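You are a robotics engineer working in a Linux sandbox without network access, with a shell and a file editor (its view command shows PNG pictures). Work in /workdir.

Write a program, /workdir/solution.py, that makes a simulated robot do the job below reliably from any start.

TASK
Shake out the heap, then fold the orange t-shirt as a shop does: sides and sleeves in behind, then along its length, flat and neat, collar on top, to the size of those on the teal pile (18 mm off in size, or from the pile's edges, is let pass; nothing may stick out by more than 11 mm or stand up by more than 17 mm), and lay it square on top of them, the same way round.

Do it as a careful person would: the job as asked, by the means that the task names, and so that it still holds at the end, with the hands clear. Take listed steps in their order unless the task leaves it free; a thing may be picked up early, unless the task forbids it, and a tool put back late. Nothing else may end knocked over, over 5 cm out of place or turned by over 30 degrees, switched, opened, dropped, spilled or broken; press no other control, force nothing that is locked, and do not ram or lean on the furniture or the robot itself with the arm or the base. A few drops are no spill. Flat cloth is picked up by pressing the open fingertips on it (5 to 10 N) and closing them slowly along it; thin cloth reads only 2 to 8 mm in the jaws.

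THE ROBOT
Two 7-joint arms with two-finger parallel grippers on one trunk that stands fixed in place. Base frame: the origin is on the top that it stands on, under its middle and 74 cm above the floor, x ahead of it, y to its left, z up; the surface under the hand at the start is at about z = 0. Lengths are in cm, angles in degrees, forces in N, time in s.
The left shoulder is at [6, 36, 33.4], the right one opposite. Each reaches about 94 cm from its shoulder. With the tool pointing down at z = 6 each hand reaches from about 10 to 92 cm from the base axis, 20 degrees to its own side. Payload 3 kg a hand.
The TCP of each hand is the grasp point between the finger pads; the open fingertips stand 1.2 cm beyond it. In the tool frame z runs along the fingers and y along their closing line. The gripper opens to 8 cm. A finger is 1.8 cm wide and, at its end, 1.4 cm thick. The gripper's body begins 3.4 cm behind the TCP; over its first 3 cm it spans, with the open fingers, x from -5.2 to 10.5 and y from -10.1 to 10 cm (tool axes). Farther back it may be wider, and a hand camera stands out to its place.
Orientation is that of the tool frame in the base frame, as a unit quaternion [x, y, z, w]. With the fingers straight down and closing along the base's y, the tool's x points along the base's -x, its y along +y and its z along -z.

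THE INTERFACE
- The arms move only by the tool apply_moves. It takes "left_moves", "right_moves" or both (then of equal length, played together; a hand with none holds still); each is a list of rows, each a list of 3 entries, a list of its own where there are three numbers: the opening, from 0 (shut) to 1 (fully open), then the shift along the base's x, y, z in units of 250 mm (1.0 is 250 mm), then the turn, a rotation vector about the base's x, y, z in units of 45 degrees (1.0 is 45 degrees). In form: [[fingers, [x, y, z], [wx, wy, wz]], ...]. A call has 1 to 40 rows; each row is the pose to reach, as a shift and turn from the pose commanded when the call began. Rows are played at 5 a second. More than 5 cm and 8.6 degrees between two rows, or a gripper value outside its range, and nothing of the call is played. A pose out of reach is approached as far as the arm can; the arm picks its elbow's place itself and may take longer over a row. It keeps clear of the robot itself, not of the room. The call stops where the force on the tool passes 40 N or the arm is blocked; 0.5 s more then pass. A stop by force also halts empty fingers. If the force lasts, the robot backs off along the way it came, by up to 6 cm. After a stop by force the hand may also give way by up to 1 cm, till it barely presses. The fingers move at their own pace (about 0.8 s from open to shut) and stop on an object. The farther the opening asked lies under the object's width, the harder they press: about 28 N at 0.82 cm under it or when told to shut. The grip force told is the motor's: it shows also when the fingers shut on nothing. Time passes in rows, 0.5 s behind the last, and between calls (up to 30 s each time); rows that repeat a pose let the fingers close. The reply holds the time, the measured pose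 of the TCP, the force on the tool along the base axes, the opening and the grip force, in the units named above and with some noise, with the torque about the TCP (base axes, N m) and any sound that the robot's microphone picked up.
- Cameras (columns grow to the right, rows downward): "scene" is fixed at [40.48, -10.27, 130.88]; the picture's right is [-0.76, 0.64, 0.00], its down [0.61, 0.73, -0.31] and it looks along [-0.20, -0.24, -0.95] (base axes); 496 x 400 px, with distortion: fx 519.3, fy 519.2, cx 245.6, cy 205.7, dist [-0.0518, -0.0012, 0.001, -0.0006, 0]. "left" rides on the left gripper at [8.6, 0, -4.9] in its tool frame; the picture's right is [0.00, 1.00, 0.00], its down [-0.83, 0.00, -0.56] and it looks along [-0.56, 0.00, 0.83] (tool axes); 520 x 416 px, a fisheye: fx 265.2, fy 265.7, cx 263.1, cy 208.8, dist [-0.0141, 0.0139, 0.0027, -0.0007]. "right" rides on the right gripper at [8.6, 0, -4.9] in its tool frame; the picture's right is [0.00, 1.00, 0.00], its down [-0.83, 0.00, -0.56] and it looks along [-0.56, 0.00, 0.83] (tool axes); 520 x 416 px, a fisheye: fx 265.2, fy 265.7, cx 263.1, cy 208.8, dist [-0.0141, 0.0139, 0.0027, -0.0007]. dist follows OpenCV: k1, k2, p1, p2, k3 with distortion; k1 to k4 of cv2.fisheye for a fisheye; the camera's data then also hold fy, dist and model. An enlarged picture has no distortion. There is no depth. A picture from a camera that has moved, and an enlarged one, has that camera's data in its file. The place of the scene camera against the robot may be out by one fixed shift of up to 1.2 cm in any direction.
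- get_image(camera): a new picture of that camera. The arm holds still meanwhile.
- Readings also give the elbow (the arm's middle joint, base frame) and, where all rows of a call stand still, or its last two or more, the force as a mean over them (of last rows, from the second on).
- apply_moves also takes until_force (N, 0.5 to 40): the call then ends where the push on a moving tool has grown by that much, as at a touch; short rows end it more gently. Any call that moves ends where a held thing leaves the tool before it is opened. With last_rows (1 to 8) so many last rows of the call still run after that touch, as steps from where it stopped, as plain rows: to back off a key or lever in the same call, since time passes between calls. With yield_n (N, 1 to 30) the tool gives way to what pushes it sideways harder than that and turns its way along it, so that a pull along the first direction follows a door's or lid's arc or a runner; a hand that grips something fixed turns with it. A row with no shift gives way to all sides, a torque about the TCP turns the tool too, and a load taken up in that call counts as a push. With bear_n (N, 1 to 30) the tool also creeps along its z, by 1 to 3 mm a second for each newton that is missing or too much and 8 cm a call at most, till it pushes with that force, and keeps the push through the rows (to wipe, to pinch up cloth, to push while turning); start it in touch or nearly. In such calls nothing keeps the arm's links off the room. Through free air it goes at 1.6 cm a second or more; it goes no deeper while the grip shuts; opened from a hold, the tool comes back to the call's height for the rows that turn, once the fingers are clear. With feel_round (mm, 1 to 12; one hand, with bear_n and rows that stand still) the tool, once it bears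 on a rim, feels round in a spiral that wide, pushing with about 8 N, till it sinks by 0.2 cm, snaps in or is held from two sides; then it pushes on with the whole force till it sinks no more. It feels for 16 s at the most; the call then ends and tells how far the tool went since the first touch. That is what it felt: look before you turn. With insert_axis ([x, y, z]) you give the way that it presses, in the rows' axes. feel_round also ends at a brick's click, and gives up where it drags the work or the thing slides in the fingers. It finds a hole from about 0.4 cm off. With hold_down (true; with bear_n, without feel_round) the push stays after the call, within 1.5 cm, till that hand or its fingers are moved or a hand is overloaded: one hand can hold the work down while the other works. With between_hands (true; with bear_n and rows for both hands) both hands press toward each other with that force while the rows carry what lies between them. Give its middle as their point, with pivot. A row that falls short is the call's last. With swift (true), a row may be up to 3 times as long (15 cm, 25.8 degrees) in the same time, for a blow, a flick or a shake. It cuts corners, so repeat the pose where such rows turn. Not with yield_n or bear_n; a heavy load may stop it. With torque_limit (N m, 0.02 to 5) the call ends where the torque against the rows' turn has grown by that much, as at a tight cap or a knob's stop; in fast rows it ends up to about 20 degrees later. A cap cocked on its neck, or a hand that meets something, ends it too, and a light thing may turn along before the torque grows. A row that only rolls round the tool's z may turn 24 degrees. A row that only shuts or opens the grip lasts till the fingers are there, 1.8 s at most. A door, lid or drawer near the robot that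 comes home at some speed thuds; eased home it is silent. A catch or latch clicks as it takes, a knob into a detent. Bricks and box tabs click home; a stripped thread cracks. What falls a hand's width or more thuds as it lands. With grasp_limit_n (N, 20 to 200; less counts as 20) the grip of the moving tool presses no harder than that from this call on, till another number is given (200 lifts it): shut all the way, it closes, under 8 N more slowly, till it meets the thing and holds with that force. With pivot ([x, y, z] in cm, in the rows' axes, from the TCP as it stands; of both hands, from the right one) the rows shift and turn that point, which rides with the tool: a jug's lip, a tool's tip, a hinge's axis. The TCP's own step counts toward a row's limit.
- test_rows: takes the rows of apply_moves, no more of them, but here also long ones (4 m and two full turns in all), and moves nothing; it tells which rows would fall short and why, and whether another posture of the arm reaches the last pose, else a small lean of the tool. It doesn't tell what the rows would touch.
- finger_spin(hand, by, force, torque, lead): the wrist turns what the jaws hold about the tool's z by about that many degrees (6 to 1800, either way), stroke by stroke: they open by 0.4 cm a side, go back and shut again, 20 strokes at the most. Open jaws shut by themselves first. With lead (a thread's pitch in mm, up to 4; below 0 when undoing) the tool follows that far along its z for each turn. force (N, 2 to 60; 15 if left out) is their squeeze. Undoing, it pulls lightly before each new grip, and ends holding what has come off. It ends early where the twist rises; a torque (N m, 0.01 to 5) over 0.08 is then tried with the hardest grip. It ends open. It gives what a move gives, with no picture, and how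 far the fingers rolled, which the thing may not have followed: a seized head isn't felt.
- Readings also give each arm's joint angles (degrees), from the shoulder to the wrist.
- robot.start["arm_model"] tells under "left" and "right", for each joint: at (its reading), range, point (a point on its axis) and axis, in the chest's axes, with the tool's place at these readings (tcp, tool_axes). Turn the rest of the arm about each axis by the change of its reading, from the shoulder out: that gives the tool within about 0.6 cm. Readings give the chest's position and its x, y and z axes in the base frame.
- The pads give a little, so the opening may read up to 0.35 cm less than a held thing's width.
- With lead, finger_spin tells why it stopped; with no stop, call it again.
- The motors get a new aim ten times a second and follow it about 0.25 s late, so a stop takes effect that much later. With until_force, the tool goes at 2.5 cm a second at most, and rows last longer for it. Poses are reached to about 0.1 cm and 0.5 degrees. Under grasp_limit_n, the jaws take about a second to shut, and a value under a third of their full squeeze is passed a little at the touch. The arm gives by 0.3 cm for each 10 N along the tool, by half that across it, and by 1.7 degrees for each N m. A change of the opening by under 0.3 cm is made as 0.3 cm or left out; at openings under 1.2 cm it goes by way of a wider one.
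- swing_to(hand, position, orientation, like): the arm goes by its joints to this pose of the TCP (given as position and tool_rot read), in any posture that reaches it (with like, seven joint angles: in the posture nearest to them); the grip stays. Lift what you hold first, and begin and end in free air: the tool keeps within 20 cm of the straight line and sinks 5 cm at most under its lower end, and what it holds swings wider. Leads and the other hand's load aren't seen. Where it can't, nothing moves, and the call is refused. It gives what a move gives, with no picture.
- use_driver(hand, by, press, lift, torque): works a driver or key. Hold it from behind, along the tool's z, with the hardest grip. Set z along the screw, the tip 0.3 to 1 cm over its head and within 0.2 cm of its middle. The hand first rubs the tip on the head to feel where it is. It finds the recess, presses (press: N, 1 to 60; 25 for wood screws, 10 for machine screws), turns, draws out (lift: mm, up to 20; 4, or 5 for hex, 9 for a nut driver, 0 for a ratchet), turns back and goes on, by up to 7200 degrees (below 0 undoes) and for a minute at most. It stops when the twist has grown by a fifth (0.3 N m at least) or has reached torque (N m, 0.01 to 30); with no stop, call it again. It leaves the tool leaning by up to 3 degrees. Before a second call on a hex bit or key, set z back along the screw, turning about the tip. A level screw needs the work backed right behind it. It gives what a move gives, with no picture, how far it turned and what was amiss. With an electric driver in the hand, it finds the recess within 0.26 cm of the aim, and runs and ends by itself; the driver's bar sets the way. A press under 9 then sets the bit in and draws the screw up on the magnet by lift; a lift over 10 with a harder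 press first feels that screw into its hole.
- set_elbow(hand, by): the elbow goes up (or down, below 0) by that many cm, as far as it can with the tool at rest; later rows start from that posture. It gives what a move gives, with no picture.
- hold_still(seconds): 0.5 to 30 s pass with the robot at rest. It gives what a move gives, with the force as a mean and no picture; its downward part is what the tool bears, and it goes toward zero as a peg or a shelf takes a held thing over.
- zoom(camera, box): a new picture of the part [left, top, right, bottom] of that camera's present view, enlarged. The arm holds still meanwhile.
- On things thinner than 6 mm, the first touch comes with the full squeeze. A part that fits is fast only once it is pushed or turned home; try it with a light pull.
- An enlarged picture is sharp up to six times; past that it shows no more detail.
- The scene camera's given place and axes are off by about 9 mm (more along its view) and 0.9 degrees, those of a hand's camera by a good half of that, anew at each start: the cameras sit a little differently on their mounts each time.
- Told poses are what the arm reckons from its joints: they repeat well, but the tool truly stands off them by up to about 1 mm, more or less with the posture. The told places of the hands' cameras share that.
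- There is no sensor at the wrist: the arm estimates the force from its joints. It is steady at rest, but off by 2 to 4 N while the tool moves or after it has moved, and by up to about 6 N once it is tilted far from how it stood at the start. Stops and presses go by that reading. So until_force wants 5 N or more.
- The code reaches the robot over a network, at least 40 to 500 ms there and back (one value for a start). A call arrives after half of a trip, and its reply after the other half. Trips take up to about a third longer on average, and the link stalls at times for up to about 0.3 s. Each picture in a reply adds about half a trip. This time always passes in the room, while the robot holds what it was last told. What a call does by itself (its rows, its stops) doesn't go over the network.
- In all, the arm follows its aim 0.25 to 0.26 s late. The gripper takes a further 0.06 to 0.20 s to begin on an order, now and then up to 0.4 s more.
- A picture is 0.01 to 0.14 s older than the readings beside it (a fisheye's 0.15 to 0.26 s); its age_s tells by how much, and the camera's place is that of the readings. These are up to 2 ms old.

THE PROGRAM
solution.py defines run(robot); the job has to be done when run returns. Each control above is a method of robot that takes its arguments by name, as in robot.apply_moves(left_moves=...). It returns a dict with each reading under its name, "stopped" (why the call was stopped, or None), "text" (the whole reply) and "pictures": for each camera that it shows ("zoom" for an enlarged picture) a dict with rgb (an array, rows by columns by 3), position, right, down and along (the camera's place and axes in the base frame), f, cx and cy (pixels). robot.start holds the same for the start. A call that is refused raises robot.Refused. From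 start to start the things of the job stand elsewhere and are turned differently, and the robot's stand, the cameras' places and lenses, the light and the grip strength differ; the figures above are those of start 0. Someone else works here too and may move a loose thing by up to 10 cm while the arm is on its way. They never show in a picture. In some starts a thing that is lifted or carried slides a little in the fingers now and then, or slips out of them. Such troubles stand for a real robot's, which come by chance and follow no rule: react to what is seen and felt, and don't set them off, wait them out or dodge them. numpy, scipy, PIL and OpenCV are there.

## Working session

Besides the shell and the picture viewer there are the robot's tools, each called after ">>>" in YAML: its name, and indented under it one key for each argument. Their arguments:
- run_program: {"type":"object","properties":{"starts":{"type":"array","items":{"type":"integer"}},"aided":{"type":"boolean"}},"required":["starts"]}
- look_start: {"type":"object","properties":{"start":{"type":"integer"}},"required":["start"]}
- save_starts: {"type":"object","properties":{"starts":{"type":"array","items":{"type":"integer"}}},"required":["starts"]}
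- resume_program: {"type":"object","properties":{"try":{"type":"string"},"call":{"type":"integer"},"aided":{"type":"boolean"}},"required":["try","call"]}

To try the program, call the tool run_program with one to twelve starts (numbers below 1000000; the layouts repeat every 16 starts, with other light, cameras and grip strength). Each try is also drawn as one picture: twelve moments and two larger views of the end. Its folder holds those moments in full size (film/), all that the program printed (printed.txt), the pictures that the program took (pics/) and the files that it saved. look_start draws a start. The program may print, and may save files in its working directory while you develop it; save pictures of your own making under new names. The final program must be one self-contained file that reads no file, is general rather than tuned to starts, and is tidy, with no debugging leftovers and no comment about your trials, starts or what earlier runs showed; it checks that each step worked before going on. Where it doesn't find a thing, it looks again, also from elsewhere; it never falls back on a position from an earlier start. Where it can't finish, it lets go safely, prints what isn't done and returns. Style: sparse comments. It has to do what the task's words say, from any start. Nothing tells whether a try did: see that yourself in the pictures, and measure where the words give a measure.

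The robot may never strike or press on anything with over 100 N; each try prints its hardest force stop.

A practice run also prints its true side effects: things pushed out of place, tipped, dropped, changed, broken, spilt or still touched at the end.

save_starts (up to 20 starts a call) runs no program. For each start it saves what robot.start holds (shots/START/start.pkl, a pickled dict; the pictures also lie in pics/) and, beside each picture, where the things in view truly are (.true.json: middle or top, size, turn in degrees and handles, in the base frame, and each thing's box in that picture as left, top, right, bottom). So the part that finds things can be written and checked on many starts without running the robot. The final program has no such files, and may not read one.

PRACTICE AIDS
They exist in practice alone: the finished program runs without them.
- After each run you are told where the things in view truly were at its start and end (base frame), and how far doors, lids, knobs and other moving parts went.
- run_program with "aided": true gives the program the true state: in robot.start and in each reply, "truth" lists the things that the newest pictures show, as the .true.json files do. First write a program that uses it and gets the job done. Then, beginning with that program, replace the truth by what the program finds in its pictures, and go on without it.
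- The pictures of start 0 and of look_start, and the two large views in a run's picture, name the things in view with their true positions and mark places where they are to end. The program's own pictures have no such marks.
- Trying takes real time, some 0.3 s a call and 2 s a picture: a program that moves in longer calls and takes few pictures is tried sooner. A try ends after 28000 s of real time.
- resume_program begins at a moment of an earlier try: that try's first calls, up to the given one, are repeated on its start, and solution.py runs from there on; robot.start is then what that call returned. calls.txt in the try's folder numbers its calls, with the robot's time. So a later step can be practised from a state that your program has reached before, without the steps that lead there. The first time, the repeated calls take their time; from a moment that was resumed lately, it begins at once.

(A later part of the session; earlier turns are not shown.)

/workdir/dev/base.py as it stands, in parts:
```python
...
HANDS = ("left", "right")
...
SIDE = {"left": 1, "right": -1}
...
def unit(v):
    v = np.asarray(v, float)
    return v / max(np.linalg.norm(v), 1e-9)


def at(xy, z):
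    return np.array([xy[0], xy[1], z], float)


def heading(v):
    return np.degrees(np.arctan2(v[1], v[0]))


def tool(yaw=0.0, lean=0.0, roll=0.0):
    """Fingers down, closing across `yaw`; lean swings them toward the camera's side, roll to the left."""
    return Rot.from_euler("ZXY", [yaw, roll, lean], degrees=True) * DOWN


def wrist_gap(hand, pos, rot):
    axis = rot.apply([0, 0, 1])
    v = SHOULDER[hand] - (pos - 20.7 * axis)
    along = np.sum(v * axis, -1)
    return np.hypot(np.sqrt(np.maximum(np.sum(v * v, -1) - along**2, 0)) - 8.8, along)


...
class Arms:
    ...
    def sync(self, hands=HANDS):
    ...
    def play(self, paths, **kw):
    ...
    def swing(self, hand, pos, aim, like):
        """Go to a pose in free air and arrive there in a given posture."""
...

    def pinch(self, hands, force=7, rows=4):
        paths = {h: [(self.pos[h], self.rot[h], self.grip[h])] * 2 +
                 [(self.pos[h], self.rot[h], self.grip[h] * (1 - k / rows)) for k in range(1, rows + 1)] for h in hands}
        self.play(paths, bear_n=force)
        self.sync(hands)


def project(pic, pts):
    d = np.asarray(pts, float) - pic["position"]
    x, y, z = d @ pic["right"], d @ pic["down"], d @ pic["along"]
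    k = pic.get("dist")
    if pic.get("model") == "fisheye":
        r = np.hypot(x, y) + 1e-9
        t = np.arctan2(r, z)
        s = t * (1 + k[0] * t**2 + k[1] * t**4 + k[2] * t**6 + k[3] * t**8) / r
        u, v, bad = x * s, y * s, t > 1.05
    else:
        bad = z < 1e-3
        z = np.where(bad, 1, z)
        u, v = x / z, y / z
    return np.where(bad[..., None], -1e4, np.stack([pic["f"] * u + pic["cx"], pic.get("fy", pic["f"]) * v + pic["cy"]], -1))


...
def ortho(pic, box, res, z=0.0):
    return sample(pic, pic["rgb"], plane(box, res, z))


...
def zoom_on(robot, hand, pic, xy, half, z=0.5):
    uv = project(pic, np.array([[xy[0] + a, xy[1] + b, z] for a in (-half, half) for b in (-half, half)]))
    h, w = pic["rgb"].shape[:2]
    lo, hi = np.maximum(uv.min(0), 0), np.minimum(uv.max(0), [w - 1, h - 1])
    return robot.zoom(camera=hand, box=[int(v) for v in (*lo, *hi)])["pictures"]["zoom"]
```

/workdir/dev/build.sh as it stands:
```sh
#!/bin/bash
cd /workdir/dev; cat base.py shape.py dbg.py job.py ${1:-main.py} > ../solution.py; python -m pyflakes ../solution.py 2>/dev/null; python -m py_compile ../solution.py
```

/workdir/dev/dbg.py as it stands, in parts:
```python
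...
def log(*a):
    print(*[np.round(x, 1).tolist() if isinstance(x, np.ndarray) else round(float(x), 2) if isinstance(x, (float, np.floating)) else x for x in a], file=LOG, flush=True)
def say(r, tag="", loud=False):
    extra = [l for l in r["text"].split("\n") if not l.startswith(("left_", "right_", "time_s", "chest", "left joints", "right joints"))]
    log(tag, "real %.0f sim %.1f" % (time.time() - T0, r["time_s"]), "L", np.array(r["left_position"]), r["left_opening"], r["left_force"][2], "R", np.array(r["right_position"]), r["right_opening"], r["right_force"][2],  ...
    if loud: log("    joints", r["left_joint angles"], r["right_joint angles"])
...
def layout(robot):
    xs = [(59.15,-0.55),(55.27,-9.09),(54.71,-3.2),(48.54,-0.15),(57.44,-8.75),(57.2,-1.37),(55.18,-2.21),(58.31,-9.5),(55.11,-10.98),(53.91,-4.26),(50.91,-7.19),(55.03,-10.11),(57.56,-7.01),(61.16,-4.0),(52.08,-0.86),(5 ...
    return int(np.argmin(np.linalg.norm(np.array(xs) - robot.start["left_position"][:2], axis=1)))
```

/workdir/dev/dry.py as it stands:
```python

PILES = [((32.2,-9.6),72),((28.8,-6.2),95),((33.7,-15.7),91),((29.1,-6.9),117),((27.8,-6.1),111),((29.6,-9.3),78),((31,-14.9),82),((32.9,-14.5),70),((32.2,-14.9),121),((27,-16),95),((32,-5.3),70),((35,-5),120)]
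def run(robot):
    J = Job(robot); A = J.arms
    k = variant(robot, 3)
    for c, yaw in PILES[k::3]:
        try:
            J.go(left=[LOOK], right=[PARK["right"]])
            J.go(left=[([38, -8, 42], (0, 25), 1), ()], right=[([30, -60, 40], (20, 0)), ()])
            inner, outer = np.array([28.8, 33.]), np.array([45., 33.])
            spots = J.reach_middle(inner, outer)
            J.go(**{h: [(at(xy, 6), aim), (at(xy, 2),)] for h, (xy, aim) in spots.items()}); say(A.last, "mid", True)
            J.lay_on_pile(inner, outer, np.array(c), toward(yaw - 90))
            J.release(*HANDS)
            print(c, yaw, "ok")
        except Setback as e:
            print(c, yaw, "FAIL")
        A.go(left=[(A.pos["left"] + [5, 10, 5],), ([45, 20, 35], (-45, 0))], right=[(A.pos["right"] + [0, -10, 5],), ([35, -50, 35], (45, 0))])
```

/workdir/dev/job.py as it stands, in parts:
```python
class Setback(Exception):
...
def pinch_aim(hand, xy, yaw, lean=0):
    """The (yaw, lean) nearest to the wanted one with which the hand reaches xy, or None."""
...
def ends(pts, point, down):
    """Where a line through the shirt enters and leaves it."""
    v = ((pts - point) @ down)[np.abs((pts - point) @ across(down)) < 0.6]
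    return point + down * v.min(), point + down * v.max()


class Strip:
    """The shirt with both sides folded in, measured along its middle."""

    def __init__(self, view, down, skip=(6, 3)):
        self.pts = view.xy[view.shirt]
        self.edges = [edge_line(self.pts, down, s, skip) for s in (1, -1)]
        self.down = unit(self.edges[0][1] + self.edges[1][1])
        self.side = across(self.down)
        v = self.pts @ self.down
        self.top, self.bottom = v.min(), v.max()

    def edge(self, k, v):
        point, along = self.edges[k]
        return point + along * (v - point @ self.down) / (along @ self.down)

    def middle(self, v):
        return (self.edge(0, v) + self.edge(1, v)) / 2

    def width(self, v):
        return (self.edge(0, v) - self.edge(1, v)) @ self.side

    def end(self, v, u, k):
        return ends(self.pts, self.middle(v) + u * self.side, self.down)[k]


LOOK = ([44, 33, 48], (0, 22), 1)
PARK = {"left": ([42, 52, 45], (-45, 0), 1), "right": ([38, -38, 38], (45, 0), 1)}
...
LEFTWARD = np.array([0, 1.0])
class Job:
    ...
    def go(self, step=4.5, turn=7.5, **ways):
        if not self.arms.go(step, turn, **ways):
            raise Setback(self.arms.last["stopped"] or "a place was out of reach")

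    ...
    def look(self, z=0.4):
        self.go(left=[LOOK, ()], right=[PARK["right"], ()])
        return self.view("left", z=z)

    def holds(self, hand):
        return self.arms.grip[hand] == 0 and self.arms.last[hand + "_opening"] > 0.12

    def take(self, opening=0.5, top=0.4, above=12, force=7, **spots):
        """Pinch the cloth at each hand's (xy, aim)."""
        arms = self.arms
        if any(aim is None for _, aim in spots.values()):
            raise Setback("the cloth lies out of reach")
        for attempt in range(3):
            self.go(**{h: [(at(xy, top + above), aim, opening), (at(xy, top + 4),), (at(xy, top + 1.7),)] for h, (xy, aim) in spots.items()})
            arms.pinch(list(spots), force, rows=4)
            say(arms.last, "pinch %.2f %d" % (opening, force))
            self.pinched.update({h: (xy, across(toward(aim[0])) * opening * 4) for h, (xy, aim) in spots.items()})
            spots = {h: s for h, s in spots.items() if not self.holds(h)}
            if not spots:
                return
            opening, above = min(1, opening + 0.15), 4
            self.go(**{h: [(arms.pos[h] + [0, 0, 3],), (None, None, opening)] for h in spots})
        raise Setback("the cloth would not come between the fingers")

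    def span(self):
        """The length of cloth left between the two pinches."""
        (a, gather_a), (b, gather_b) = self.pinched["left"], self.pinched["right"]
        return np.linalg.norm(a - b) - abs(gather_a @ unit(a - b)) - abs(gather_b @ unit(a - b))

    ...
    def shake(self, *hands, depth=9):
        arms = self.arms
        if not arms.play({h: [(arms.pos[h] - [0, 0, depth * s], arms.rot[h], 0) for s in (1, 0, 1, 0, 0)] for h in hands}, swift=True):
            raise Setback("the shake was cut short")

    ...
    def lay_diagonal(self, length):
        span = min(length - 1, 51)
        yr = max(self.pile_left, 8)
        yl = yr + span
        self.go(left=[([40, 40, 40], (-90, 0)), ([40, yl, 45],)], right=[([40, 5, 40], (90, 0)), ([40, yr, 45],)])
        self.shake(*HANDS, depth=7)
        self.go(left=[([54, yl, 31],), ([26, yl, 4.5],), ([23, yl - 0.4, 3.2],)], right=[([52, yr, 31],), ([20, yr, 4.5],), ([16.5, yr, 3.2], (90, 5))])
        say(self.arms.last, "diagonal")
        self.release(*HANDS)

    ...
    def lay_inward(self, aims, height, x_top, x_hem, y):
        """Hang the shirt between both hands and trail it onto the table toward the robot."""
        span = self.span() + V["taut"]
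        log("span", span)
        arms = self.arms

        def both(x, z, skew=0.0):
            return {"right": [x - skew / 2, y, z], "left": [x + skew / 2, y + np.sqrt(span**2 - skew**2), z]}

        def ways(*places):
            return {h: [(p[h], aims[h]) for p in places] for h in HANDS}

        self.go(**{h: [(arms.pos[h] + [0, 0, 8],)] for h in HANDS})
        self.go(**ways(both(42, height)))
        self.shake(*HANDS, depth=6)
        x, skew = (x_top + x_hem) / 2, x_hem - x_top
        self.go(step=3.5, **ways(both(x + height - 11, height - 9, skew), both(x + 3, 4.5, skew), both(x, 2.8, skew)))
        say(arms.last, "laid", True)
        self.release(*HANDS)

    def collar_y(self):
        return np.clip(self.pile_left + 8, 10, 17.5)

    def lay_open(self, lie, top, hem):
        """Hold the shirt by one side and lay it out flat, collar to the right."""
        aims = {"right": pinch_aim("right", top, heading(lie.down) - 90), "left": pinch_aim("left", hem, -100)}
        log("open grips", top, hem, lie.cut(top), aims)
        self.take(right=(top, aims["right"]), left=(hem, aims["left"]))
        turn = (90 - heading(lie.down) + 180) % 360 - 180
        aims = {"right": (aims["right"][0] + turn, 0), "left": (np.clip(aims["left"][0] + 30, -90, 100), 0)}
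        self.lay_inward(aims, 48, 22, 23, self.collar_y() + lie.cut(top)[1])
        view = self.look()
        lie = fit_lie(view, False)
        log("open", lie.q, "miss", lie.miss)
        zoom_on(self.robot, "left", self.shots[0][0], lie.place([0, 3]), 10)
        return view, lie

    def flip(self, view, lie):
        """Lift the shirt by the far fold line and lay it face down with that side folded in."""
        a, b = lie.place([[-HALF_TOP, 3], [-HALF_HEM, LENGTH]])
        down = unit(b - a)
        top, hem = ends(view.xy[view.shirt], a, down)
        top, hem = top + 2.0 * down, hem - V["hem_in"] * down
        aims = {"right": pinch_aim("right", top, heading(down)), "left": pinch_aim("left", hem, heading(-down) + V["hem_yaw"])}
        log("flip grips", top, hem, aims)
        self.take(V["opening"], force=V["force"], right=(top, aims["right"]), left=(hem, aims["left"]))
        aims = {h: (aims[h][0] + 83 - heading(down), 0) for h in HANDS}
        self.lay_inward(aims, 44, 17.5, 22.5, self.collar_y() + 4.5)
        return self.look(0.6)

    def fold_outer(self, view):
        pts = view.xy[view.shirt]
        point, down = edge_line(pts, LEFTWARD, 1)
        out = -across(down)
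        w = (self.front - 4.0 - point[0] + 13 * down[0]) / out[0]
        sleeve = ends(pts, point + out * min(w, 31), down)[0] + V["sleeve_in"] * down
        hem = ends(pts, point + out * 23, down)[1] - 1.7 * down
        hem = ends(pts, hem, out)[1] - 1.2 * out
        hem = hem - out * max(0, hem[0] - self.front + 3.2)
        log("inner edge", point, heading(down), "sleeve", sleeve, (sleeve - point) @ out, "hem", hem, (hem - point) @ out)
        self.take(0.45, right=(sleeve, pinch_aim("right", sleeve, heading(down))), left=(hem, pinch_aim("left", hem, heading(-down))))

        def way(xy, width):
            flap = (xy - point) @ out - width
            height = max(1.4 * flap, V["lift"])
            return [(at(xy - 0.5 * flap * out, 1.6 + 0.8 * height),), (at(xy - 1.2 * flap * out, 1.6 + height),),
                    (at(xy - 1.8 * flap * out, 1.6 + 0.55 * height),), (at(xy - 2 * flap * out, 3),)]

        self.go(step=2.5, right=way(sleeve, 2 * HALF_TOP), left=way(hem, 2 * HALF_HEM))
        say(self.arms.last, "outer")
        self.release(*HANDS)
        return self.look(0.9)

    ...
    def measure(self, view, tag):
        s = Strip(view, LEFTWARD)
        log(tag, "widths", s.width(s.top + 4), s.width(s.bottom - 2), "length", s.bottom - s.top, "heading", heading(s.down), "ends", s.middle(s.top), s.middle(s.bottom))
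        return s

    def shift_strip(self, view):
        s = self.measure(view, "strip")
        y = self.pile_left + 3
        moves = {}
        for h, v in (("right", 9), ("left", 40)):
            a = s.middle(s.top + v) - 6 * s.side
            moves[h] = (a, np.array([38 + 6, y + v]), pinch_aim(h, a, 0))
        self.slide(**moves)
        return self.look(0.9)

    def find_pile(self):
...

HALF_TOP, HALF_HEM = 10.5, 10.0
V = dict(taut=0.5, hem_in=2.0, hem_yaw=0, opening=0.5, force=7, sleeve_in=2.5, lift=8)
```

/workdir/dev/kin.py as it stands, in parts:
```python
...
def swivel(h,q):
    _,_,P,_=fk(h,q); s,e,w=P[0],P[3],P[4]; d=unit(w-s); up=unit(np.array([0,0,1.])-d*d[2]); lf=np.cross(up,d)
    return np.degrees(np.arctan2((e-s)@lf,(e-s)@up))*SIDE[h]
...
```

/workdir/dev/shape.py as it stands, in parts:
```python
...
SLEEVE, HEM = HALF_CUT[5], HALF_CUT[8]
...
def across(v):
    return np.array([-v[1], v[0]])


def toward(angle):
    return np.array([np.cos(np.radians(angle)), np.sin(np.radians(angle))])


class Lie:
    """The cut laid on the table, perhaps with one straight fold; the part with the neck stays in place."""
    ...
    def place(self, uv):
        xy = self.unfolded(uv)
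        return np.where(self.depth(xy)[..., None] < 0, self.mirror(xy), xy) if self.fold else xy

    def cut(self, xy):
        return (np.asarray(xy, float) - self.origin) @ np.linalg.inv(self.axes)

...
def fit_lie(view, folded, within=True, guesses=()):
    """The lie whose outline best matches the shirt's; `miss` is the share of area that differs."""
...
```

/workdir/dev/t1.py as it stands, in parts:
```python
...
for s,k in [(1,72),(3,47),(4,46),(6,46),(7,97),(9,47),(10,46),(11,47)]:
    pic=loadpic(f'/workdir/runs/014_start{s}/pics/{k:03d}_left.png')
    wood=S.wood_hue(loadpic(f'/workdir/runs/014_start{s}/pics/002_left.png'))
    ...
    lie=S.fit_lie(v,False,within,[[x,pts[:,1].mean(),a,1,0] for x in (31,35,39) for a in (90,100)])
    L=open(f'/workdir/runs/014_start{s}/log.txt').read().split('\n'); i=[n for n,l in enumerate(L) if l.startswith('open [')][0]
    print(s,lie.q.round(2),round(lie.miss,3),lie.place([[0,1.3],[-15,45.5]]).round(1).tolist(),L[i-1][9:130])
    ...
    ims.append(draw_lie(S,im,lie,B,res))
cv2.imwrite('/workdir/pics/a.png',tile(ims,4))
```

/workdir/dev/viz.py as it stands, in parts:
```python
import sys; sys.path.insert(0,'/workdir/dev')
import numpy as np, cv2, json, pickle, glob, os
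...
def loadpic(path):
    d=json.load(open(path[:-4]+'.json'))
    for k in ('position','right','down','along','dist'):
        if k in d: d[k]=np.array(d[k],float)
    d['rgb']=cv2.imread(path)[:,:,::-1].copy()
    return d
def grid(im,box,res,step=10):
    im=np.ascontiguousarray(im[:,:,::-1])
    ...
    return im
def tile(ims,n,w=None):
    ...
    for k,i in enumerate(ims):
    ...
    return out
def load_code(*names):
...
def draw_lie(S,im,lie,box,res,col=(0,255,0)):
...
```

```bash
cd /workdir; cat > dev/fast.py <<'E'
from kin import *
def rod(a,t):
    K=np.array([[0,-a[2],a[1]],[a[2],0,-a[0]],[-a[1],a[0],0]]); return np.eye(3)+np.sin(t)*K+(1-np.cos(t))*K@K
MM={h:(np.array(M[h]['point']),np.array([unit(a) for a in M[h]['axis']]),np.array(M[h]['at']),np.array(M[h]['tcp']),np.array(M[h]['tool_axes']).T,np.array(M[h]['range'])) for h in HANDS}
def ffk(h,q):
    P0,A0,at_,tcp,T,_=MM[h]; R=np.eye(3); t=np.zeros(3); P=np.zeros((7,3)); A=np.zeros((7,3))
    for i in range(7):
        P[i]=R@P0[i]+t; A[i]=R@A0[i]; d=rod(A[i],np.radians(q[i]-at_[i])); R=d@R; t=d@(t-P[i])+P[i]
    return R@tcp+t+CH,R@T,P+CH,A
def solve(h,pos,Rm,q,free=range(6),it=40):
    q=np.array(q,float); free=list(free); lo,hi=MM[h][5].T
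    for _ in range(it):
        p,R,P,A=ffk(h,q); e=np.r_[pos-p,Rot.from_matrix(Rm@R.T).as_rotvec()*30]
        if np.abs(e).max()<0.02: return q
        J=np.vstack([np.cross(A,p-P).T,A.T*30])[:,free]
        dq=np.degrees(J.T@np.linalg.solve(J@J.T+0.5*np.eye(6),e)); dq*=min(1,25/np.abs(dq).max())
        q[free]+=dq; q=np.clip(q,lo,hi)
if __name__=='__main__':
  rng=np.random.default_rng(0)
  for pos,yaw,lean,roll in [((21,-21.9,7.2),82,-12,0),((21,-21.9,7.2),82,-12,20),((21,-21.9,7.2),82,0,20),((20.5,-15.3,7.2),95,-12,0),((20.5,-15.3,7.2),95,-12,20)]:
    rot=tool(yaw,lean,roll); print(pos,yaw,lean,roll,rot.apply([0,0,1]).round(2),wrist_gap('right',np.array(pos),rot).round(1))
    for q7 in range(-200,120,20):
        S=[]
        for k in range(8):
            q=solve('right',np.array(pos),rot.as_matrix(),[rng.uniform(-60,120),rng.uniform(0,70),rng.uniform(-60,60),160,rng.uniform(-150,150),rng.uniform(-20,40),q7])
            if q is not None and not any(abs(swivel('right',q)-s[1])<3 for s in S): S.append((q,swivel('right',q)))
        for q,sw in S: print('   ',q.round().astype(int),'sw',round(sw))
E
cd dev; time python fast.py
```

```text
(21, -21.9, 7.2) 82 -12 0 [ 0.03  0.21 -0.98] 11.3
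    [ -40    9   82  166  159   -4 -200] sw 9
    [ 135   -8  -87  168  145   -3 -180] sw 8
    [ -59    6  113  172  132    0 -160] sw 6
    [ 123  -12 -114  171 -134   -1   60] sw 12
    [ 133  -11 -117  168 -147   -3   80] sw 10
    [ -42   10   64  166 -161   -4  100] sw 9
(21, -21.9, 7.2) 82 -12 20 [-0.3   0.25 -0.92] 15.4
    [ -41   36   70  156  146  -23 -200] sw 35
    [ -47   44   78  160  129  -28 -180] sw 44
    [  17   19   -9  159 -131  -27   60] sw -3
    [  -7   20   18  156 -149  -23   80] sw 6
(21, -21.9, 7.2) 82 0 20 [-0.34  0.05 -0.94] 17.7
    [ -22   32   58  151  152  -29 -200] sw 28
    [ -31  -43   88  174   77   63 -100] sw -43
    [  51   22  -30  153 -140  -33   80] sw -11
    [  25   20   -1  150 -157  -29  100] sw 0
(20.5, -15.3, 7.2) 95 -12 0 [-0.02  0.21 -0.98] 15.2
    [  -5   13   59  158  157   -7 -200] sw 11
    [  -8   12   67  160  142   -7 -180] sw 11
    [ -12   11   76  164  127   -5 -160] sw 11
    [ -17    7   85  168  112   -1 -140] sw 7
    [ -59   30   74  173 -102   17   20] sw 31
    [ 150  -13 -127  168 -112   -1   40] sw 11
    [ -12   11   40  164 -128   -5   60] sw 7
    [  -4   11   37  160 -143   -7   80] sw 7
    [  -2   12   39  158 -158   -7  100] sw 8
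(20.5, -15.3, 7.2) 95 -12 20 [-0.35  0.18 -0.92] 19.8
    [ -22   40   66  148  147  -27 -200] sw 37
    [ -10   -7   63  171   64   33 -100] sw -6
    [-63  41  75 172 -58  29 -20] sw 42
    [  21   22    7  148 -144  -28   80] sw 3
    [   4   25   28  146 -161  -25  100] sw 12
real	0m10.768s
user	0m10.440s
sys	0m0.176s
```

```bash
cd /workdir; python - <<'E'
s=open('dev/job.py').read()
# pinch: two closing rows, finish after a force stop
s=s.replace('''            arms.pinch(list(spots), force, rows=4)
''','''            arms.pinch(list(spots), force)
''')
b=open('dev/base.py').read()
i=b.index('    def pinch(self'); j=b.index('def project')
b=b[:i]+'''    def pinch(self, hands, force):
        paths = {h: [(self.pos[h], self.rot[h], self.grip[h] * k) for k in (1, 1, 0.5, 0)] for h in hands}
        if not self.play(paths, bear_n=force):
            self.play({h: [(self.pos[h], self.rot[h], 0)] * 2 for h in hands})
        self.sync(hands)


'''+b[j:]
open('dev/base.py','w').write(b)

s=s.replace('''    def span(self):''','''    def lift(self, *hands, by=5):
        arms = self.arms
        self.go(**{h: [(arms.pos[h] + [0, 0, by],), ()] for h in hands})
        arms.sync(hands)
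        say(arms.last, "lifted")
        if not all(self.holds(h) for h in hands):
            raise Setback("the cloth slipped from the fingers")

    def span(self):''')
s=s.replace("yr = max(self.pile_left, 8)","yr = max(self.pile_left, 11)")
s=s.replace('''        self.go(**{h: [(arms.pos[h] + [0, 0, 8],)] for h in HANDS})
        self.go(**ways(both(42, height)))
        self.shake(*HANDS, depth=6)
        x, skew = (x_top + x_hem) / 2, x_hem - x_top
        self.go(step=3.5, **ways(both(x + height - 11, height - 9, skew), both(x + 3, 4.5, skew), both(x, 2.8, skew)))
''','''        self.lift(*HANDS)
        self.go(**ways(both(44, height - 8), both(49, height)))
        self.shake(*HANDS, depth=5)
        x, skew = (x_top + x_hem) / 2, x_hem - x_top
        self.go(step=3.5, **ways(both(x + height - 7, height - 1), both(x + height - 7, height - 1), both(x + 4, 4.5, skew), both(x, 2.8, skew)))
''')
s=s.replace('''    def collar_y(self):
        return np.clip(self.pile_left + 8, 10, 17.5)
''','''    def collar_y(self):
        return max(self.pile_left + 5, 15)
''')
s=s.replace('''        self.lay_inward(aims, 48, 22, 23, self.collar_y() + lie.cut(top)[1])
        view = self.look()
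        lie = fit_lie(view, False)
''','''        self.lay_inward(aims, 46, 20.5, 20.5, self.collar_y() + lie.cut(top)[1])
        view = self.look()
        within = (view.xy[..., 0] > 27) & (view.xy[..., 0] < self.front - 0.3)
        lie = fit_lie(view, False, within, [[x, view.xy[view.shirt][:, 1].mean(), a, 1, 0] for x in (29, 33, 37) for a in (80, 90)])
''')
i=s.index('        a, b = lie.place([[-HALF_TOP, 3]'); j=s.index('        aims = {"right": pinch_aim("right", top, heading(down)), "left"')
s=s[:i]+'''        pts = view.xy[view.shirt]
        neck = peak(pts, lie.place([-4.8, 0]), -lie.down, 4.5)
        corner = peak(pts, lie.place(HEM * [-1, 1]), lie.down - lie.side, 6)
        a, b = neck - (HALF_TOP - 5.65) * lie.side, corner + (HEM[0] - HALF_HEM) * lie.side
        log("neck", neck, lie.cut(neck), "corner", corner, lie.cut(corner))
        down = unit(b - a)
        top, hem = ends(pts, a, down)
        top, hem = top + 2.0 * down, hem - V["hem_in"] * down
'''+s[j:]
s=s.replace("self.lay_inward(aims, 44, 17.5, 22.5, self.collar_y() + 4.5)","self.lay_inward(aims, 43, 15.5, 21, self.collar_y() + 4.5)")
s=s.replace('''class Strip:''','''def peak(pts, near, direction, radius):
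    """The farthest point in a direction among those near a place."""
    pts = pts[np.linalg.norm(pts - near, axis=1) < radius]
    if not len(pts):
        raise Setback("the shirt's outline is not as expected")
    return pts[pts @ direction > (pts @ direction).max() - 0.25].mean(0)


class Strip:''')
s=s.replace('''    return point + down * v.min(), point + down * v.max()''','''    if not len(v):
        raise Setback("the shirt's outline is not as expected")
    return point + down * v.min(), point + down * v.max()''')
s=s.replace('''        w = (self.front - 4.0 - point[0] + 13 * down[0]) / out[0]
        sleeve = ends(pts, point + out * min(w, 31), down)[0] + V["sleeve_in"] * down
''','''        w = (self.front - 3.4 - point[0] + 13 * down[0]) / out[0]
        a, b = ends(pts, point + out * min(w, 34), down)
        sleeve = a + min(V["sleeve_in"], np.linalg.norm(b - a) / 2) * down
''')
s=s.replace("y = self.pile_left + 3\n","y = self.pile_left + 4.5\n")
i=s.index('\n\nHALF_TOP, HALF_HEM =')
s=s[:i]+'''
    def pair(self, half, *poses):
        """Ways for hands that face each other; a pose is (middle, height, heading from right to left hand, roll)."""
        return {h: [(at(xy + SIDE[h] * half * toward(yaw), z), (yaw - 90 - 90 * SIDE[h], -12, roll * (h == "right"))) for xy, z, yaw, roll in poses]
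                for h in HANDS}

    def take_pair(self, inner, outer, top, opening):
        yaw = heading(outer - inner)
        y = (inner[1] + outer[1]) / 2
        self.arms.swing("left", [50, 33, 18], (-180, -12), [-81, 20, 84, 138, -23, 55, -159])
        self.arms.swing("right", [34, 12, 20], (0, -12), [12, 15, 51, 128, -35, 42, 87])
        aims = {"left": (yaw - 180, -12), "right": (yaw, -12)}
        self.go(left=[(at(outer + [3, 0], 13), aims["left"])], right=[(at([inner[0], min(inner[1], max(inner[1] - 8, 12))], 12), aims["right"])])
        self.take(opening, top, 6, left=(outer, aims["left"]), right=(inner, aims["right"]))
        return (inner + outer) / 2, np.linalg.norm(outer - inner) / 2, yaw

    def fold_length(self, view):
        """Draw the shoulders toward the pile, then lay them over onto the hem."""
        s = self.measure(view, "shifted")
        v = s.top + 3
        u = s.width(v) / 2 - INSET
        v = np.mean([s.end(v, k * u, 0) @ s.down for k in (1, -1)]) + 1.0
        start, half, yaw = self.take_pair(s.middle(v) + u * s.side, s.middle(v) - u * s.side, 0.7, 0.55)
        self.lift(*HANDS, by=3)
        down = s.down

        def on_line(y):
            return start + down * (y - start[1]) / down[1]

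        y_hem = max(self.pile_left + 27.5, 29)
        self.go(step=2.5, **self.pair(half, (on_line(start[1] - 2), 12, yaw, 0), *[(on_line(y_hem - 31), 21, yaw, 0)] * 3))
        pts = (view := self.view("right", z=0.6)).xy[view.shirt]
        hem = np.array([ends(pts, start + k * half * s.side, down)[1] for k in (1, -1)])
        log("hem", hem)
        end = hem.mean(0) - V["short"] * down
        self.go(step=2, **self.pair(half, (end - 19 * down, 19.5, yaw, 0), (end - 8 * down, 11, yaw, 0), (end - 1.5 * down, 4.6, yaw, 0), (end, 3.6, yaw, 0)))
        say(self.arms.last, "folded", True)
        self.go(**{h: [(None, None, 0.35)] for h in HANDS})
        self.go(left=[(self.arms.pos["left"] + [0, 0, 5],), (self.arms.pos["left"] + [5, 0, 12],)],
                right=[(self.arms.pos["right"] + [0, 0, 5],), (self.arms.pos["right"] + [1, -14, 12],)])
        self.go(left=[([50, 40, 30], (-120, 0))], right=[([38, -10, 30], (20, 0))])
        return self.look(1.2)

    def lay_on_pile(self, start, half, first, centre, along):
        """Lift the folded shirt by its open end and lay it on the pile, fold first."""
        last = heading(along) + 90
        back = -across(toward(first))
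        top, far = 4.1, centre + along * 12.2
        clear, over = start + back * 17 + [2, 0], far + along * V["beyond"]
        carry = [(start + back * 2, 9, first, 0), (start + back * 8 + [1, 0], 17, first, 0), (clear, 25, first + 8, 0), (clear, 30, first + 15, 0)]
        carry += [(clear + (over - clear) * t, 30, first + 15 + (last - first - 15) * t, 0) for t in (0.25, 0.5, 0.75, 1, 1, 1, 1)]
        self.go(step=2.5, turn=6, **self.pair(half, *carry))
        say(self.arms.last, "over", True)
        end, roll = centre - along * (12.2 - V["inset"]), V["roll"]
        self.go(step=1.8, **self.pair(half, (over, top + 22.5, last, 0), (end + along * 8, top + 10, last, roll * 0.8), (end, top + V["drop"], last, roll)))
        say(self.arms.last, "stacked", True)

    def stack(self, view):
        s = Strip(view, LEFTWARD, (3, 3))
        log("bundle", s.width(s.top + 2), s.width(s.bottom - 2), s.bottom - s.top, heading(s.down))
        zoom_on(self.robot, "left", self.shots[0][0], s.middle((s.top + s.bottom) / 2), 16, 1)
        centre, along = self.find_pile()
        v = s.bottom - 3
        u = s.width(v) / 2 - INSET
        v = np.mean([s.end(v, k * u, 1) @ s.down for k in (1, -1)]) - V["bite"]
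        grips = self.take_pair(s.middle(v) + u * s.side, s.middle(v) - u * s.side, 1.2, 0.7)
        self.lift(*HANDS, by=3)
        self.lay_on_pile(*grips, centre, along)
        self.leave_pile()
        self.go(left=[([38, -8, 42], (0, 25), 1), ()], right=[([30, -60, 40], (20, 0)), ()])
        self.view("left", z=5)
        zoom_on(self.robot, "left", self.shots[0][0], centre, 17, 5)

    def leave_pile(self):
        arms = self.arms
        self.go(**{h: [(None, None, 0.4)] for h in HANDS})
        self.go(**{h: [(arms.pos[h] + [0, 0, 5],), (arms.pos[h] + [6, 2 * SIDE[h], 12],)] for h in HANDS})
        self.go(left=[([45, 20, 35], (-45, 0))], right=[([40, -45, 35], (45, 0))])


HALF_TOP, HALF_HEM, INSET = 10.5, 10.2, 2.3
V = dict(taut=0.8, hem_in=2.0, hem_yaw=0, opening=0.5, force=7, sleeve_in=2.5, lift=8, short=3.3, bite=1.5, beyond=1.0, inset=3.8, roll=30, drop=4.2)
'''
open('dev/job.py','w').write(s)
open('dev/dry.py','w').write('''
PILES = [((31,-14.9),82),((33.7,-15.7),91),((32.9,-14.5),70),((32.2,-14.9),121),((27.8,-6.1),111),((29.6,-9.3),78)]
def run(robot):
    J = Job(robot); A = J.arms
    k = layout(robot)
    V["roll"] = (15, 30, 42)[k % 3]
    for c, yaw in PILES[k // 3 % 2::2]:
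        try:
            J.go(left=[LOOK], right=[PARK["right"]])
            J.go(left=[([38, -8, 42], (0, 25), 1), ()], right=[([30, -60, 40], (20, 0)), ()])
            J.take = lambda o, t, a, **spots: J.go(**{h: [(at(xy, 7), aim, 0), (at(xy, 3),)] for h, (xy, aim) in spots.items()})
            y = 33 if c[1] > -10 else 28
            grips = J.take_pair(np.array([29.7, y]), np.array([46.3, y]), 1.2, 0.7)
            J.lay_on_pile(*grips, np.array(c), toward(yaw - 90))
            J.leave_pile()
            print(c, yaw, V["roll"], "ok")
        except Setback as e:
            print(c, yaw, V["roll"], "FAIL")
            A.go(left=[(A.pos["left"] + [5, 10, 5],), ([45, 20, 35], (-45, 0))], right=[(A.pos["right"] + [8, -3, 5],), ([40, -45, 35], (45, 0))])
''')
E
dev/build.sh dry.py; python dev/smoke.py 2>&1 | tail -3 | cut -c1-200
```

```text
stacked real 1 sim 74.6 L [17.0, -1.4, 8.3] 0.4 0.0 R [22.9, -16.9, 8.3] 0.4 0.0  
    joints [30.2, 18.8, 4.9, 99.6, -1.8, 61.6, 35.6] [6.2, -56.6, -23.6, 163.3, -20.5, 72.2, -0.7]
```

>>> run_program:
  starts: [0,1,2,3,4,5]

```text
start 0: the program ran to its end; ended at 112 s after 33 calls; force stops 0; side effects: none; picture: runs/015_start0/film.png
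truly, at the start (base frame, cm): orange t-shirt middle [26.2, -45.4, 3.6], its own corners (two of the hem, then the upper outer ends) [[26.6, -38.1, 0.3], [28.3, -46.6, 2.0], [16.1, -47.0, 0.1], [33.9, -40.0, 0.1]], the middle of its top edge [21.4, -54.7, 0.3], 17% lying open; folded teal t-shirt middle [32.2, -9.6, 3.1], turned 72.0 degrees; folded teal t-shirt middle [31.2, -9.7, 1.0], turned 69.0 degrees
truly, at the end (base frame, cm): orange t-shirt middle [26.2, -45.4, 3.6], its own corners (two of the hem, then the upper outer ends) [[26.6, -38.1, 0.3], [28.3, -46.6, 2.0], [16.1, -47.0, 0.1], [33.9, -40.0, 0.1]], the middle of its top edge [21.4, -54.7, 0.3], 17% lying open
(31, -14.9) 82 15 ok
(32.9, -14.5) 70 15 ok
(27.8, -6.1) 111 15 ok

start 1: the program ran to its end; ended at 111 s after 33 calls; force stops 0; side effects: none; picture: runs/015_start1/film.png
truly, at the start (base frame, cm): orange t-shirt middle [26.2, -45.4, 3.6], its own corners (two of the hem, then the upper outer ends) [[26.6, -38.1, 0.3], [28.3, -46.6, 2.0], [16.1, -47.0, 0.1], [33.9, -40.0, 0.1]], the middle of its top edge [21.4, -54.7, 0.3], 17% lying open; folded teal t-shirt middle [32.4, -6.4, 3.1], turned 115.0 degrees; folded teal t-shirt middle [31.6, -7.3, 1.0], turned 112.0 degrees
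truly, at the end (base frame, cm): orange t-shirt middle [26.2, -45.4, 3.6], its own corners (two of the hem, then the upper outer ends) [[26.6, -38.1, 0.3], [28.3, -46.6, 2.0], [16.1, -47.0, 0.1], [33.9, -40.0, 0.1]], the middle of its top edge [21.4, -54.7, 0.3], 17% lying open; folded teal t-shirt middle [32.4, -6.4, 3.1], turned 115.0 degrees
(31, -14.9) 82 30 ok
(32.9, -14.5) 70 30 ok
(27.8, -6.1) 111 30 ok

start 2: the program ran to its end; ended at 107 s after 33 calls; force stops 0; side effects: none; picture: runs/015_start2/film.png
truly, at the start (base frame, cm): orange t-shirt middle [26.2, -45.4, 3.6], its own corners (two of the hem, then the upper outer ends) [[26.6, -38.1, 0.3], [28.3, -46.6, 2.0], [16.1, -47.0, 0.1], [33.9, -40.0, 0.1]], the middle of its top edge [21.4, -54.7, 0.3], 17% lying open; folded teal t-shirt middle [28.8, -6.2, 3.1], turned 95.0 degrees; folded teal t-shirt middle [27.6, -7.0, 1.0], turned 93.0 degrees
truly, at the end (base frame, cm): orange t-shirt middle [26.2, -45.4, 3.6], its own corners (two of the hem, then the upper outer ends) [[26.6, -38.1, 0.3], [28.3, -46.6, 2.0], [16.1, -47.0, 0.1], [33.9, -40.0, 0.1]], the middle of its top edge [21.4, -54.7, 0.3], 17% lying open; folded teal t-shirt middle [28.8, -6.2, 3.1], turned 95.0 degrees
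(31, -14.9) 82 42 ok
(32.9, -14.5) 70 42 ok
(27.8, -6.1) 111 42 ok

start 3: the program ran to its end; ended at 113 s after 33 calls; force stops 0; side effects: none; picture: runs/015_start3/film.png
truly, at the start (base frame, cm): orange t-shirt middle [26.2, -45.4, 3.6], its own corners (two of the hem, then the upper outer ends) [[26.6, -38.1, 0.3], [28.3, -46.6, 2.0], [16.1, -47.0, 0.1], [33.9, -40.0, 0.1]], the middle of its top edge [21.4, -54.7, 0.3], 17% lying open; folded teal t-shirt middle [33.7, -15.7, 3.1], turned 91.0 degrees; folded teal t-shirt middle [32.9, -16.2, 1.0], turned 88.0 degrees
truly, at the end (base frame, cm): orange t-shirt middle [26.2, -45.4, 3.6], its own corners (two of the hem, then the upper outer ends) [[26.6, -38.1, 0.3], [28.3, -46.6, 2.0], [16.1, -47.0, 0.1], [33.9, -40.0, 0.1]], the middle of its top edge [21.4, -54.7, 0.3], 17% lying open; folded teal t-shirt middle [33.7, -15.7, 3.1], turned 91.0 degrees
(33.7, -15.7) 91 15 ok
(32.2, -14.9) 121 15 ok
(29.6, -9.3) 78 15 ok

start 4: the program ran to its end; ended at 110 s after 33 calls; force stops 0; side effects: none; picture: runs/015_start4/film.png
truly, at the start (base frame, cm): orange t-shirt middle [26.2, -45.4, 3.6], its own corners (two of the hem, then the upper outer ends) [[26.6, -38.1, 0.3], [28.3, -46.6, 2.0], [16.1, -47.0, 0.1], [33.9, -40.0, 0.1]], the middle of its top edge [21.4, -54.7, 0.3], 17% lying open; folded teal t-shirt middle [31.5, -8.3, 3.1], turned 75.0 degrees
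truly, at the end (base frame, cm): orange t-shirt middle [26.2, -45.4, 3.6], its own corners (two of the hem, then the upper outer ends) [[26.6, -38.1, 0.3], [28.3, -46.6, 2.0], [16.1, -47.0, 0.1], [33.9, -40.0, 0.1]], the middle of its top edge [21.4, -54.7, 0.3], 17% lying open; folded teal t-shirt middle [31.5, -8.3, 3.1], turned 75.0 degrees
(33.7, -15.7) 91 30 ok
(32.2, -14.9) 121 30 ok
(29.6, -9.3) 78 30 ok

start 5: the program ran to its end; ended at 114 s after 33 calls; force stops 0; side effects: none; picture: runs/015_start5/film.png
truly, at the start (base frame, cm): orange t-shirt middle [26.2, -45.4, 3.6], its own corners (two of the hem, then the upper outer ends) [[26.6, -38.1, 0.3], [28.3, -46.6, 2.0], [16.1, -47.0, 0.1], [33.9, -40.0, 0.1]], the middle of its top edge [21.4, -54.7, 0.3], 17% lying open; folded teal t-shirt middle [32.0, -5.3, 3.1], turned 78.0 degrees; folded teal t-shirt middle [31.1, -5.0, 1.0], turned 76.0 degrees
truly, at the end (base frame, cm): orange t-shirt middle [26.2, -45.4, 3.6], its own corners (two of the hem, then the upper outer ends) [[26.6, -38.1, 0.3], [28.3, -46.6, 2.0], [16.1, -47.0, 0.1], [33.9, -40.0, 0.1]], the middle of its top edge [21.4, -54.7, 0.3], 17% lying open; folded teal t-shirt middle [32.0, -5.3, 3.1], turned 78.0 degrees; folded teal t-shirt middle [31.1, -5.0, 1.0], turned 76.0 degrees
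(33.7, -15.7) 91 42 ok
(32.2, -14.9) 121 42 ok
(29.6, -9.3) 78 42 ok
```

```bash
cd /workdir; cat > dev/t3.py <<'E'
from fast import *
import re,glob,ast
for s in (0,3,1,4):
    L=open(f'/workdir/runs/015_start{s}/log.txt').read().split('\n')
    for i,l in enumerate(L):
        if l.startswith('stacked'):
            ql,qr=[ast.literal_eval(x) for x in re.findall(r'\[[^\]]*\]',L[i+1])]
            p,R,_,_=ffk('right',qr); print(s,p.round(1),R[:,2].round(2),'tilt %.0f'%np.degrees(np.arccos(-R[2,2])),np.round(qr).astype(int),'sw',round(swivel('right',qr)),clear(ql,qr,1))
E
cd dev; python t3.py
```

```text
0 [ 21.6 -22.    8.3] [-0.6 -0.1 -0.8] tilt 37 [ 32  -1   1 166  18  51 -58] sw 0 [(3.0, 'j6', 'j6')]
0 [ 22.1 -19.5   8.3] [-0.52 -0.08 -0.85] tilt 32 [ 34  -2   4 167  21  46 -44] sw 0 [(6.3, 'back', 'back')]
0 [ 22.9 -16.9   8.2] [-0.44 -0.05 -0.89] tilt 27 [ 27  -2  15 166  25  41 -87] sw -1 [(7.3, 'w7', 'j6')]
3 [ 25.4 -24.2   8.3] [-0.53  0.04 -0.85] tilt 32 [ 28  -2  -5 167  20  46 -80] sw 0 [(6.7, 'j6', 'j6')]
3 [ 29.3 -26.3   8.3] [-0.41  0.02 -0.91] tilt 24 [  24   -3   -4  167   13   40 -112] sw 0 [(7.2, 'w7', 'j6')]
3 [ 19.7 -15.8   8.3] [-0.47 -0.14 -0.87] tilt 29 [ 33  -2  16 166  23  44 -44] sw -1 [(0.6, 'j6', 'j6')]
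1 [ 21.6 -21.9   8.3] [-0.66  0.08 -0.75] tilt 42 [ 35   0  -8 166  28  53 -71] sw 0 [(7.1, 'j6', 'j6')]
1 [ 22.2 -19.4   8.3] [-0.62  0.12 -0.77] tilt 39 [ 37   0  -5 165  34  51 -59] sw 0 [(6.6, 'w7', 'j6')]
1 [ 23.  -16.9   8.3] [-0.53  0.02 -0.85] tilt 32 [ 24   0  15 164  29  45 -95] sw 0 [(8.8, 'w7', 'j6')]
4 [ 25.5 -24.2   8.3] [-0.56  0.15 -0.81] tilt 36 [ 27  -1  -7 166  26  48 -90] sw 0 [(8.6, 'w7', 'j6')]
4 [ 29.3 -26.3   8.3] [-0.53 -0.08 -0.85] tilt 32 [  23    2   -3  161    8   49 -105] sw 0 [(7.8, 'w7', 'j6')]
4 [ 19.7 -15.7   8.3] [-0.61  0.05 -0.79] tilt 37 [ 36   0   6 165  36  48 -59] sw 0 [(3.5, 'j6', 'j6')]
```

```bash
cd /workdir; cat > dev/t4.py <<'E'
import sys; sys.path.insert(0,'/workdir/dev')
from viz import *
import ast,re
S=load_code('base','shape')
ims=[];B=(8,58,0,68);res=0.16
for s,k,n in [(0,32,0),(1,32,0),(1,58,1),(2,31,0),(11,32,0),(7,83,2),(7,58,1),(3,32,0)]:
    pic=loadpic(f'/workdir/runs/014_start{s}/pics/{k:03d}_left.png')
    L=open(f'/workdir/runs/014_start{s}/log.txt').read().split('\n'); i=[m for m,l in enumerate(L) if l.startswith('lie [')][n]
    t=np.array(ast.literal_eval(re.search(r'\[\[.*\]\]',L[i-1]).group()))
    j=[m for m,l in enumerate(L) if l.startswith('tail')][n]; print(s,L[j-1][9:110],L[j],L[i-2][25:90])
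    q=ast.literal_eval(re.search(r'\[.*\]',L[i]).group())
    im=grid(ortho(pic,B,res,0.4),B,res); im=np.clip(im*(105/max(40,np.median(im[im>8]))*1.1),0,255).astype(np.uint8).copy()
    for p,c in zip(t,'HhSsN'): cv2.putText(im,c,(int((p[1]-B[2])/res)-4,int((p[0]-B[0])/res)+4),0,0.6,(255,255,0),2)
    ims.append(draw_lie(S,im,S.Lie(q),B,res))
cv2.imwrite('/workdir/pics/a.png',tile(ims,4))
E
python dev/t4.py
```

```text
0 [[41.0, 12.9, 1.1], [31.9, 29.7, 0.7], [34.6, 21.0, 0.1], [37.9, 5.8, 28.5], [40.8, 4.5, 3.4]] open 0 tail [34.0, 29.9] [34.1, 28.1] 4 L [22.9, 58.6, 3.0] 0.53 0.5 R [16.5, 8.2, 3.2] 0.4 0.0  
1 [[42.4, 13.8, 1.3], [29.6, 26.1, 1.2], [37.8, 14.6, 0.1], [38.4, 6.0, 31.5], [38.6, 5.7, 6.3]] open 0 tail [36.9, 29.2] [36.8, 27.4] 0 L [22.9, 58.6, 3.0] 0.22 -1.6 R [16.6, 8.2, 3.1] 0.34 -0.7  
1 [[37.4, 26.1, 1.7], [35.9, 29.9, 0.2], [38.7, 13.7, 0.1], [33.6, 6.5, 24.1], [37.1, 6.0, 20.4]] open  tail [36.3, 31.1] [36.3, 29.3] .8 L [22.8, 58.6, 2.8] 0.37 -0.9 R [16.6, 8.2, 3.1] 0.34 0.2  
2 [[44.0, 16.3, 0.2], [30.6, 29.7, 0.2], [37.7, 15.1, 0.1], [37.9, 5.4, 28.3], [42.6, 7.6, 4.9]] open 0 tail [31.0, 30.5] [30.6, 28.7] 7 L [22.9, 58.6, 2.9] 0.39 1.0 R [16.5, 8.4, 3.0] 0.29 -1.6  
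11 [[44.7, 19.1, 0.5], [32.7, 29.4, 0.2], [38.9, 23.4, 0.1], [39.1, 6.3, 27.2], [39.0, 7.5, 2.7]] open 0 tail [30.6, 30.1] [30.4, 28.3] 4 L [22.8, 58.6, 2.9] 0.31 -0.3 R [16.5, 8.4, 3.1] 0.31 -0.9  
7 [[43.0, 11.8, 0.2], [35.3, 34.8, 1.3], [39.3, 23.5, 0.1], [37.9, 3.8, 31.8], [35.1, 9.6, 6.1]] open 0 tail [35.3, 34.7] [35.4, 32.9] 9.3 L [22.9, 58.6, 2.9] 0.34 -0.1 R [16.5, 8.0, 3.0] 0.38 1.1  
7 [[30.0, 18.9, 1.3], [39.9, 26.8, 0.4], [29.4, 26.3, 0.1], [37.9, 7.3, 33.2], [43.8, 13.1, 6.1]] open  tail [44.8, 29.3] [44.3, 27.6] 5 L [22.9, 58.6, 2.9] 0.5 -1.0 R [16.5, 8.0, 3.1] 0.23 1.3  
3 [[43.4, 17.9, 0.5], [33.9, 32.1, 0.2], [42.4, 26.7, 0.1], [37.9, 4.9, 27.8], [43.6, 7.5, 1.4]] open 0 tail [33.2, 31.7] [32.7, 29.9] 5 L [23.0, 58.6, 2.9] 0.41 -2.1 R [16.5, 8.0, 3.0] 0.32 1.5  
```

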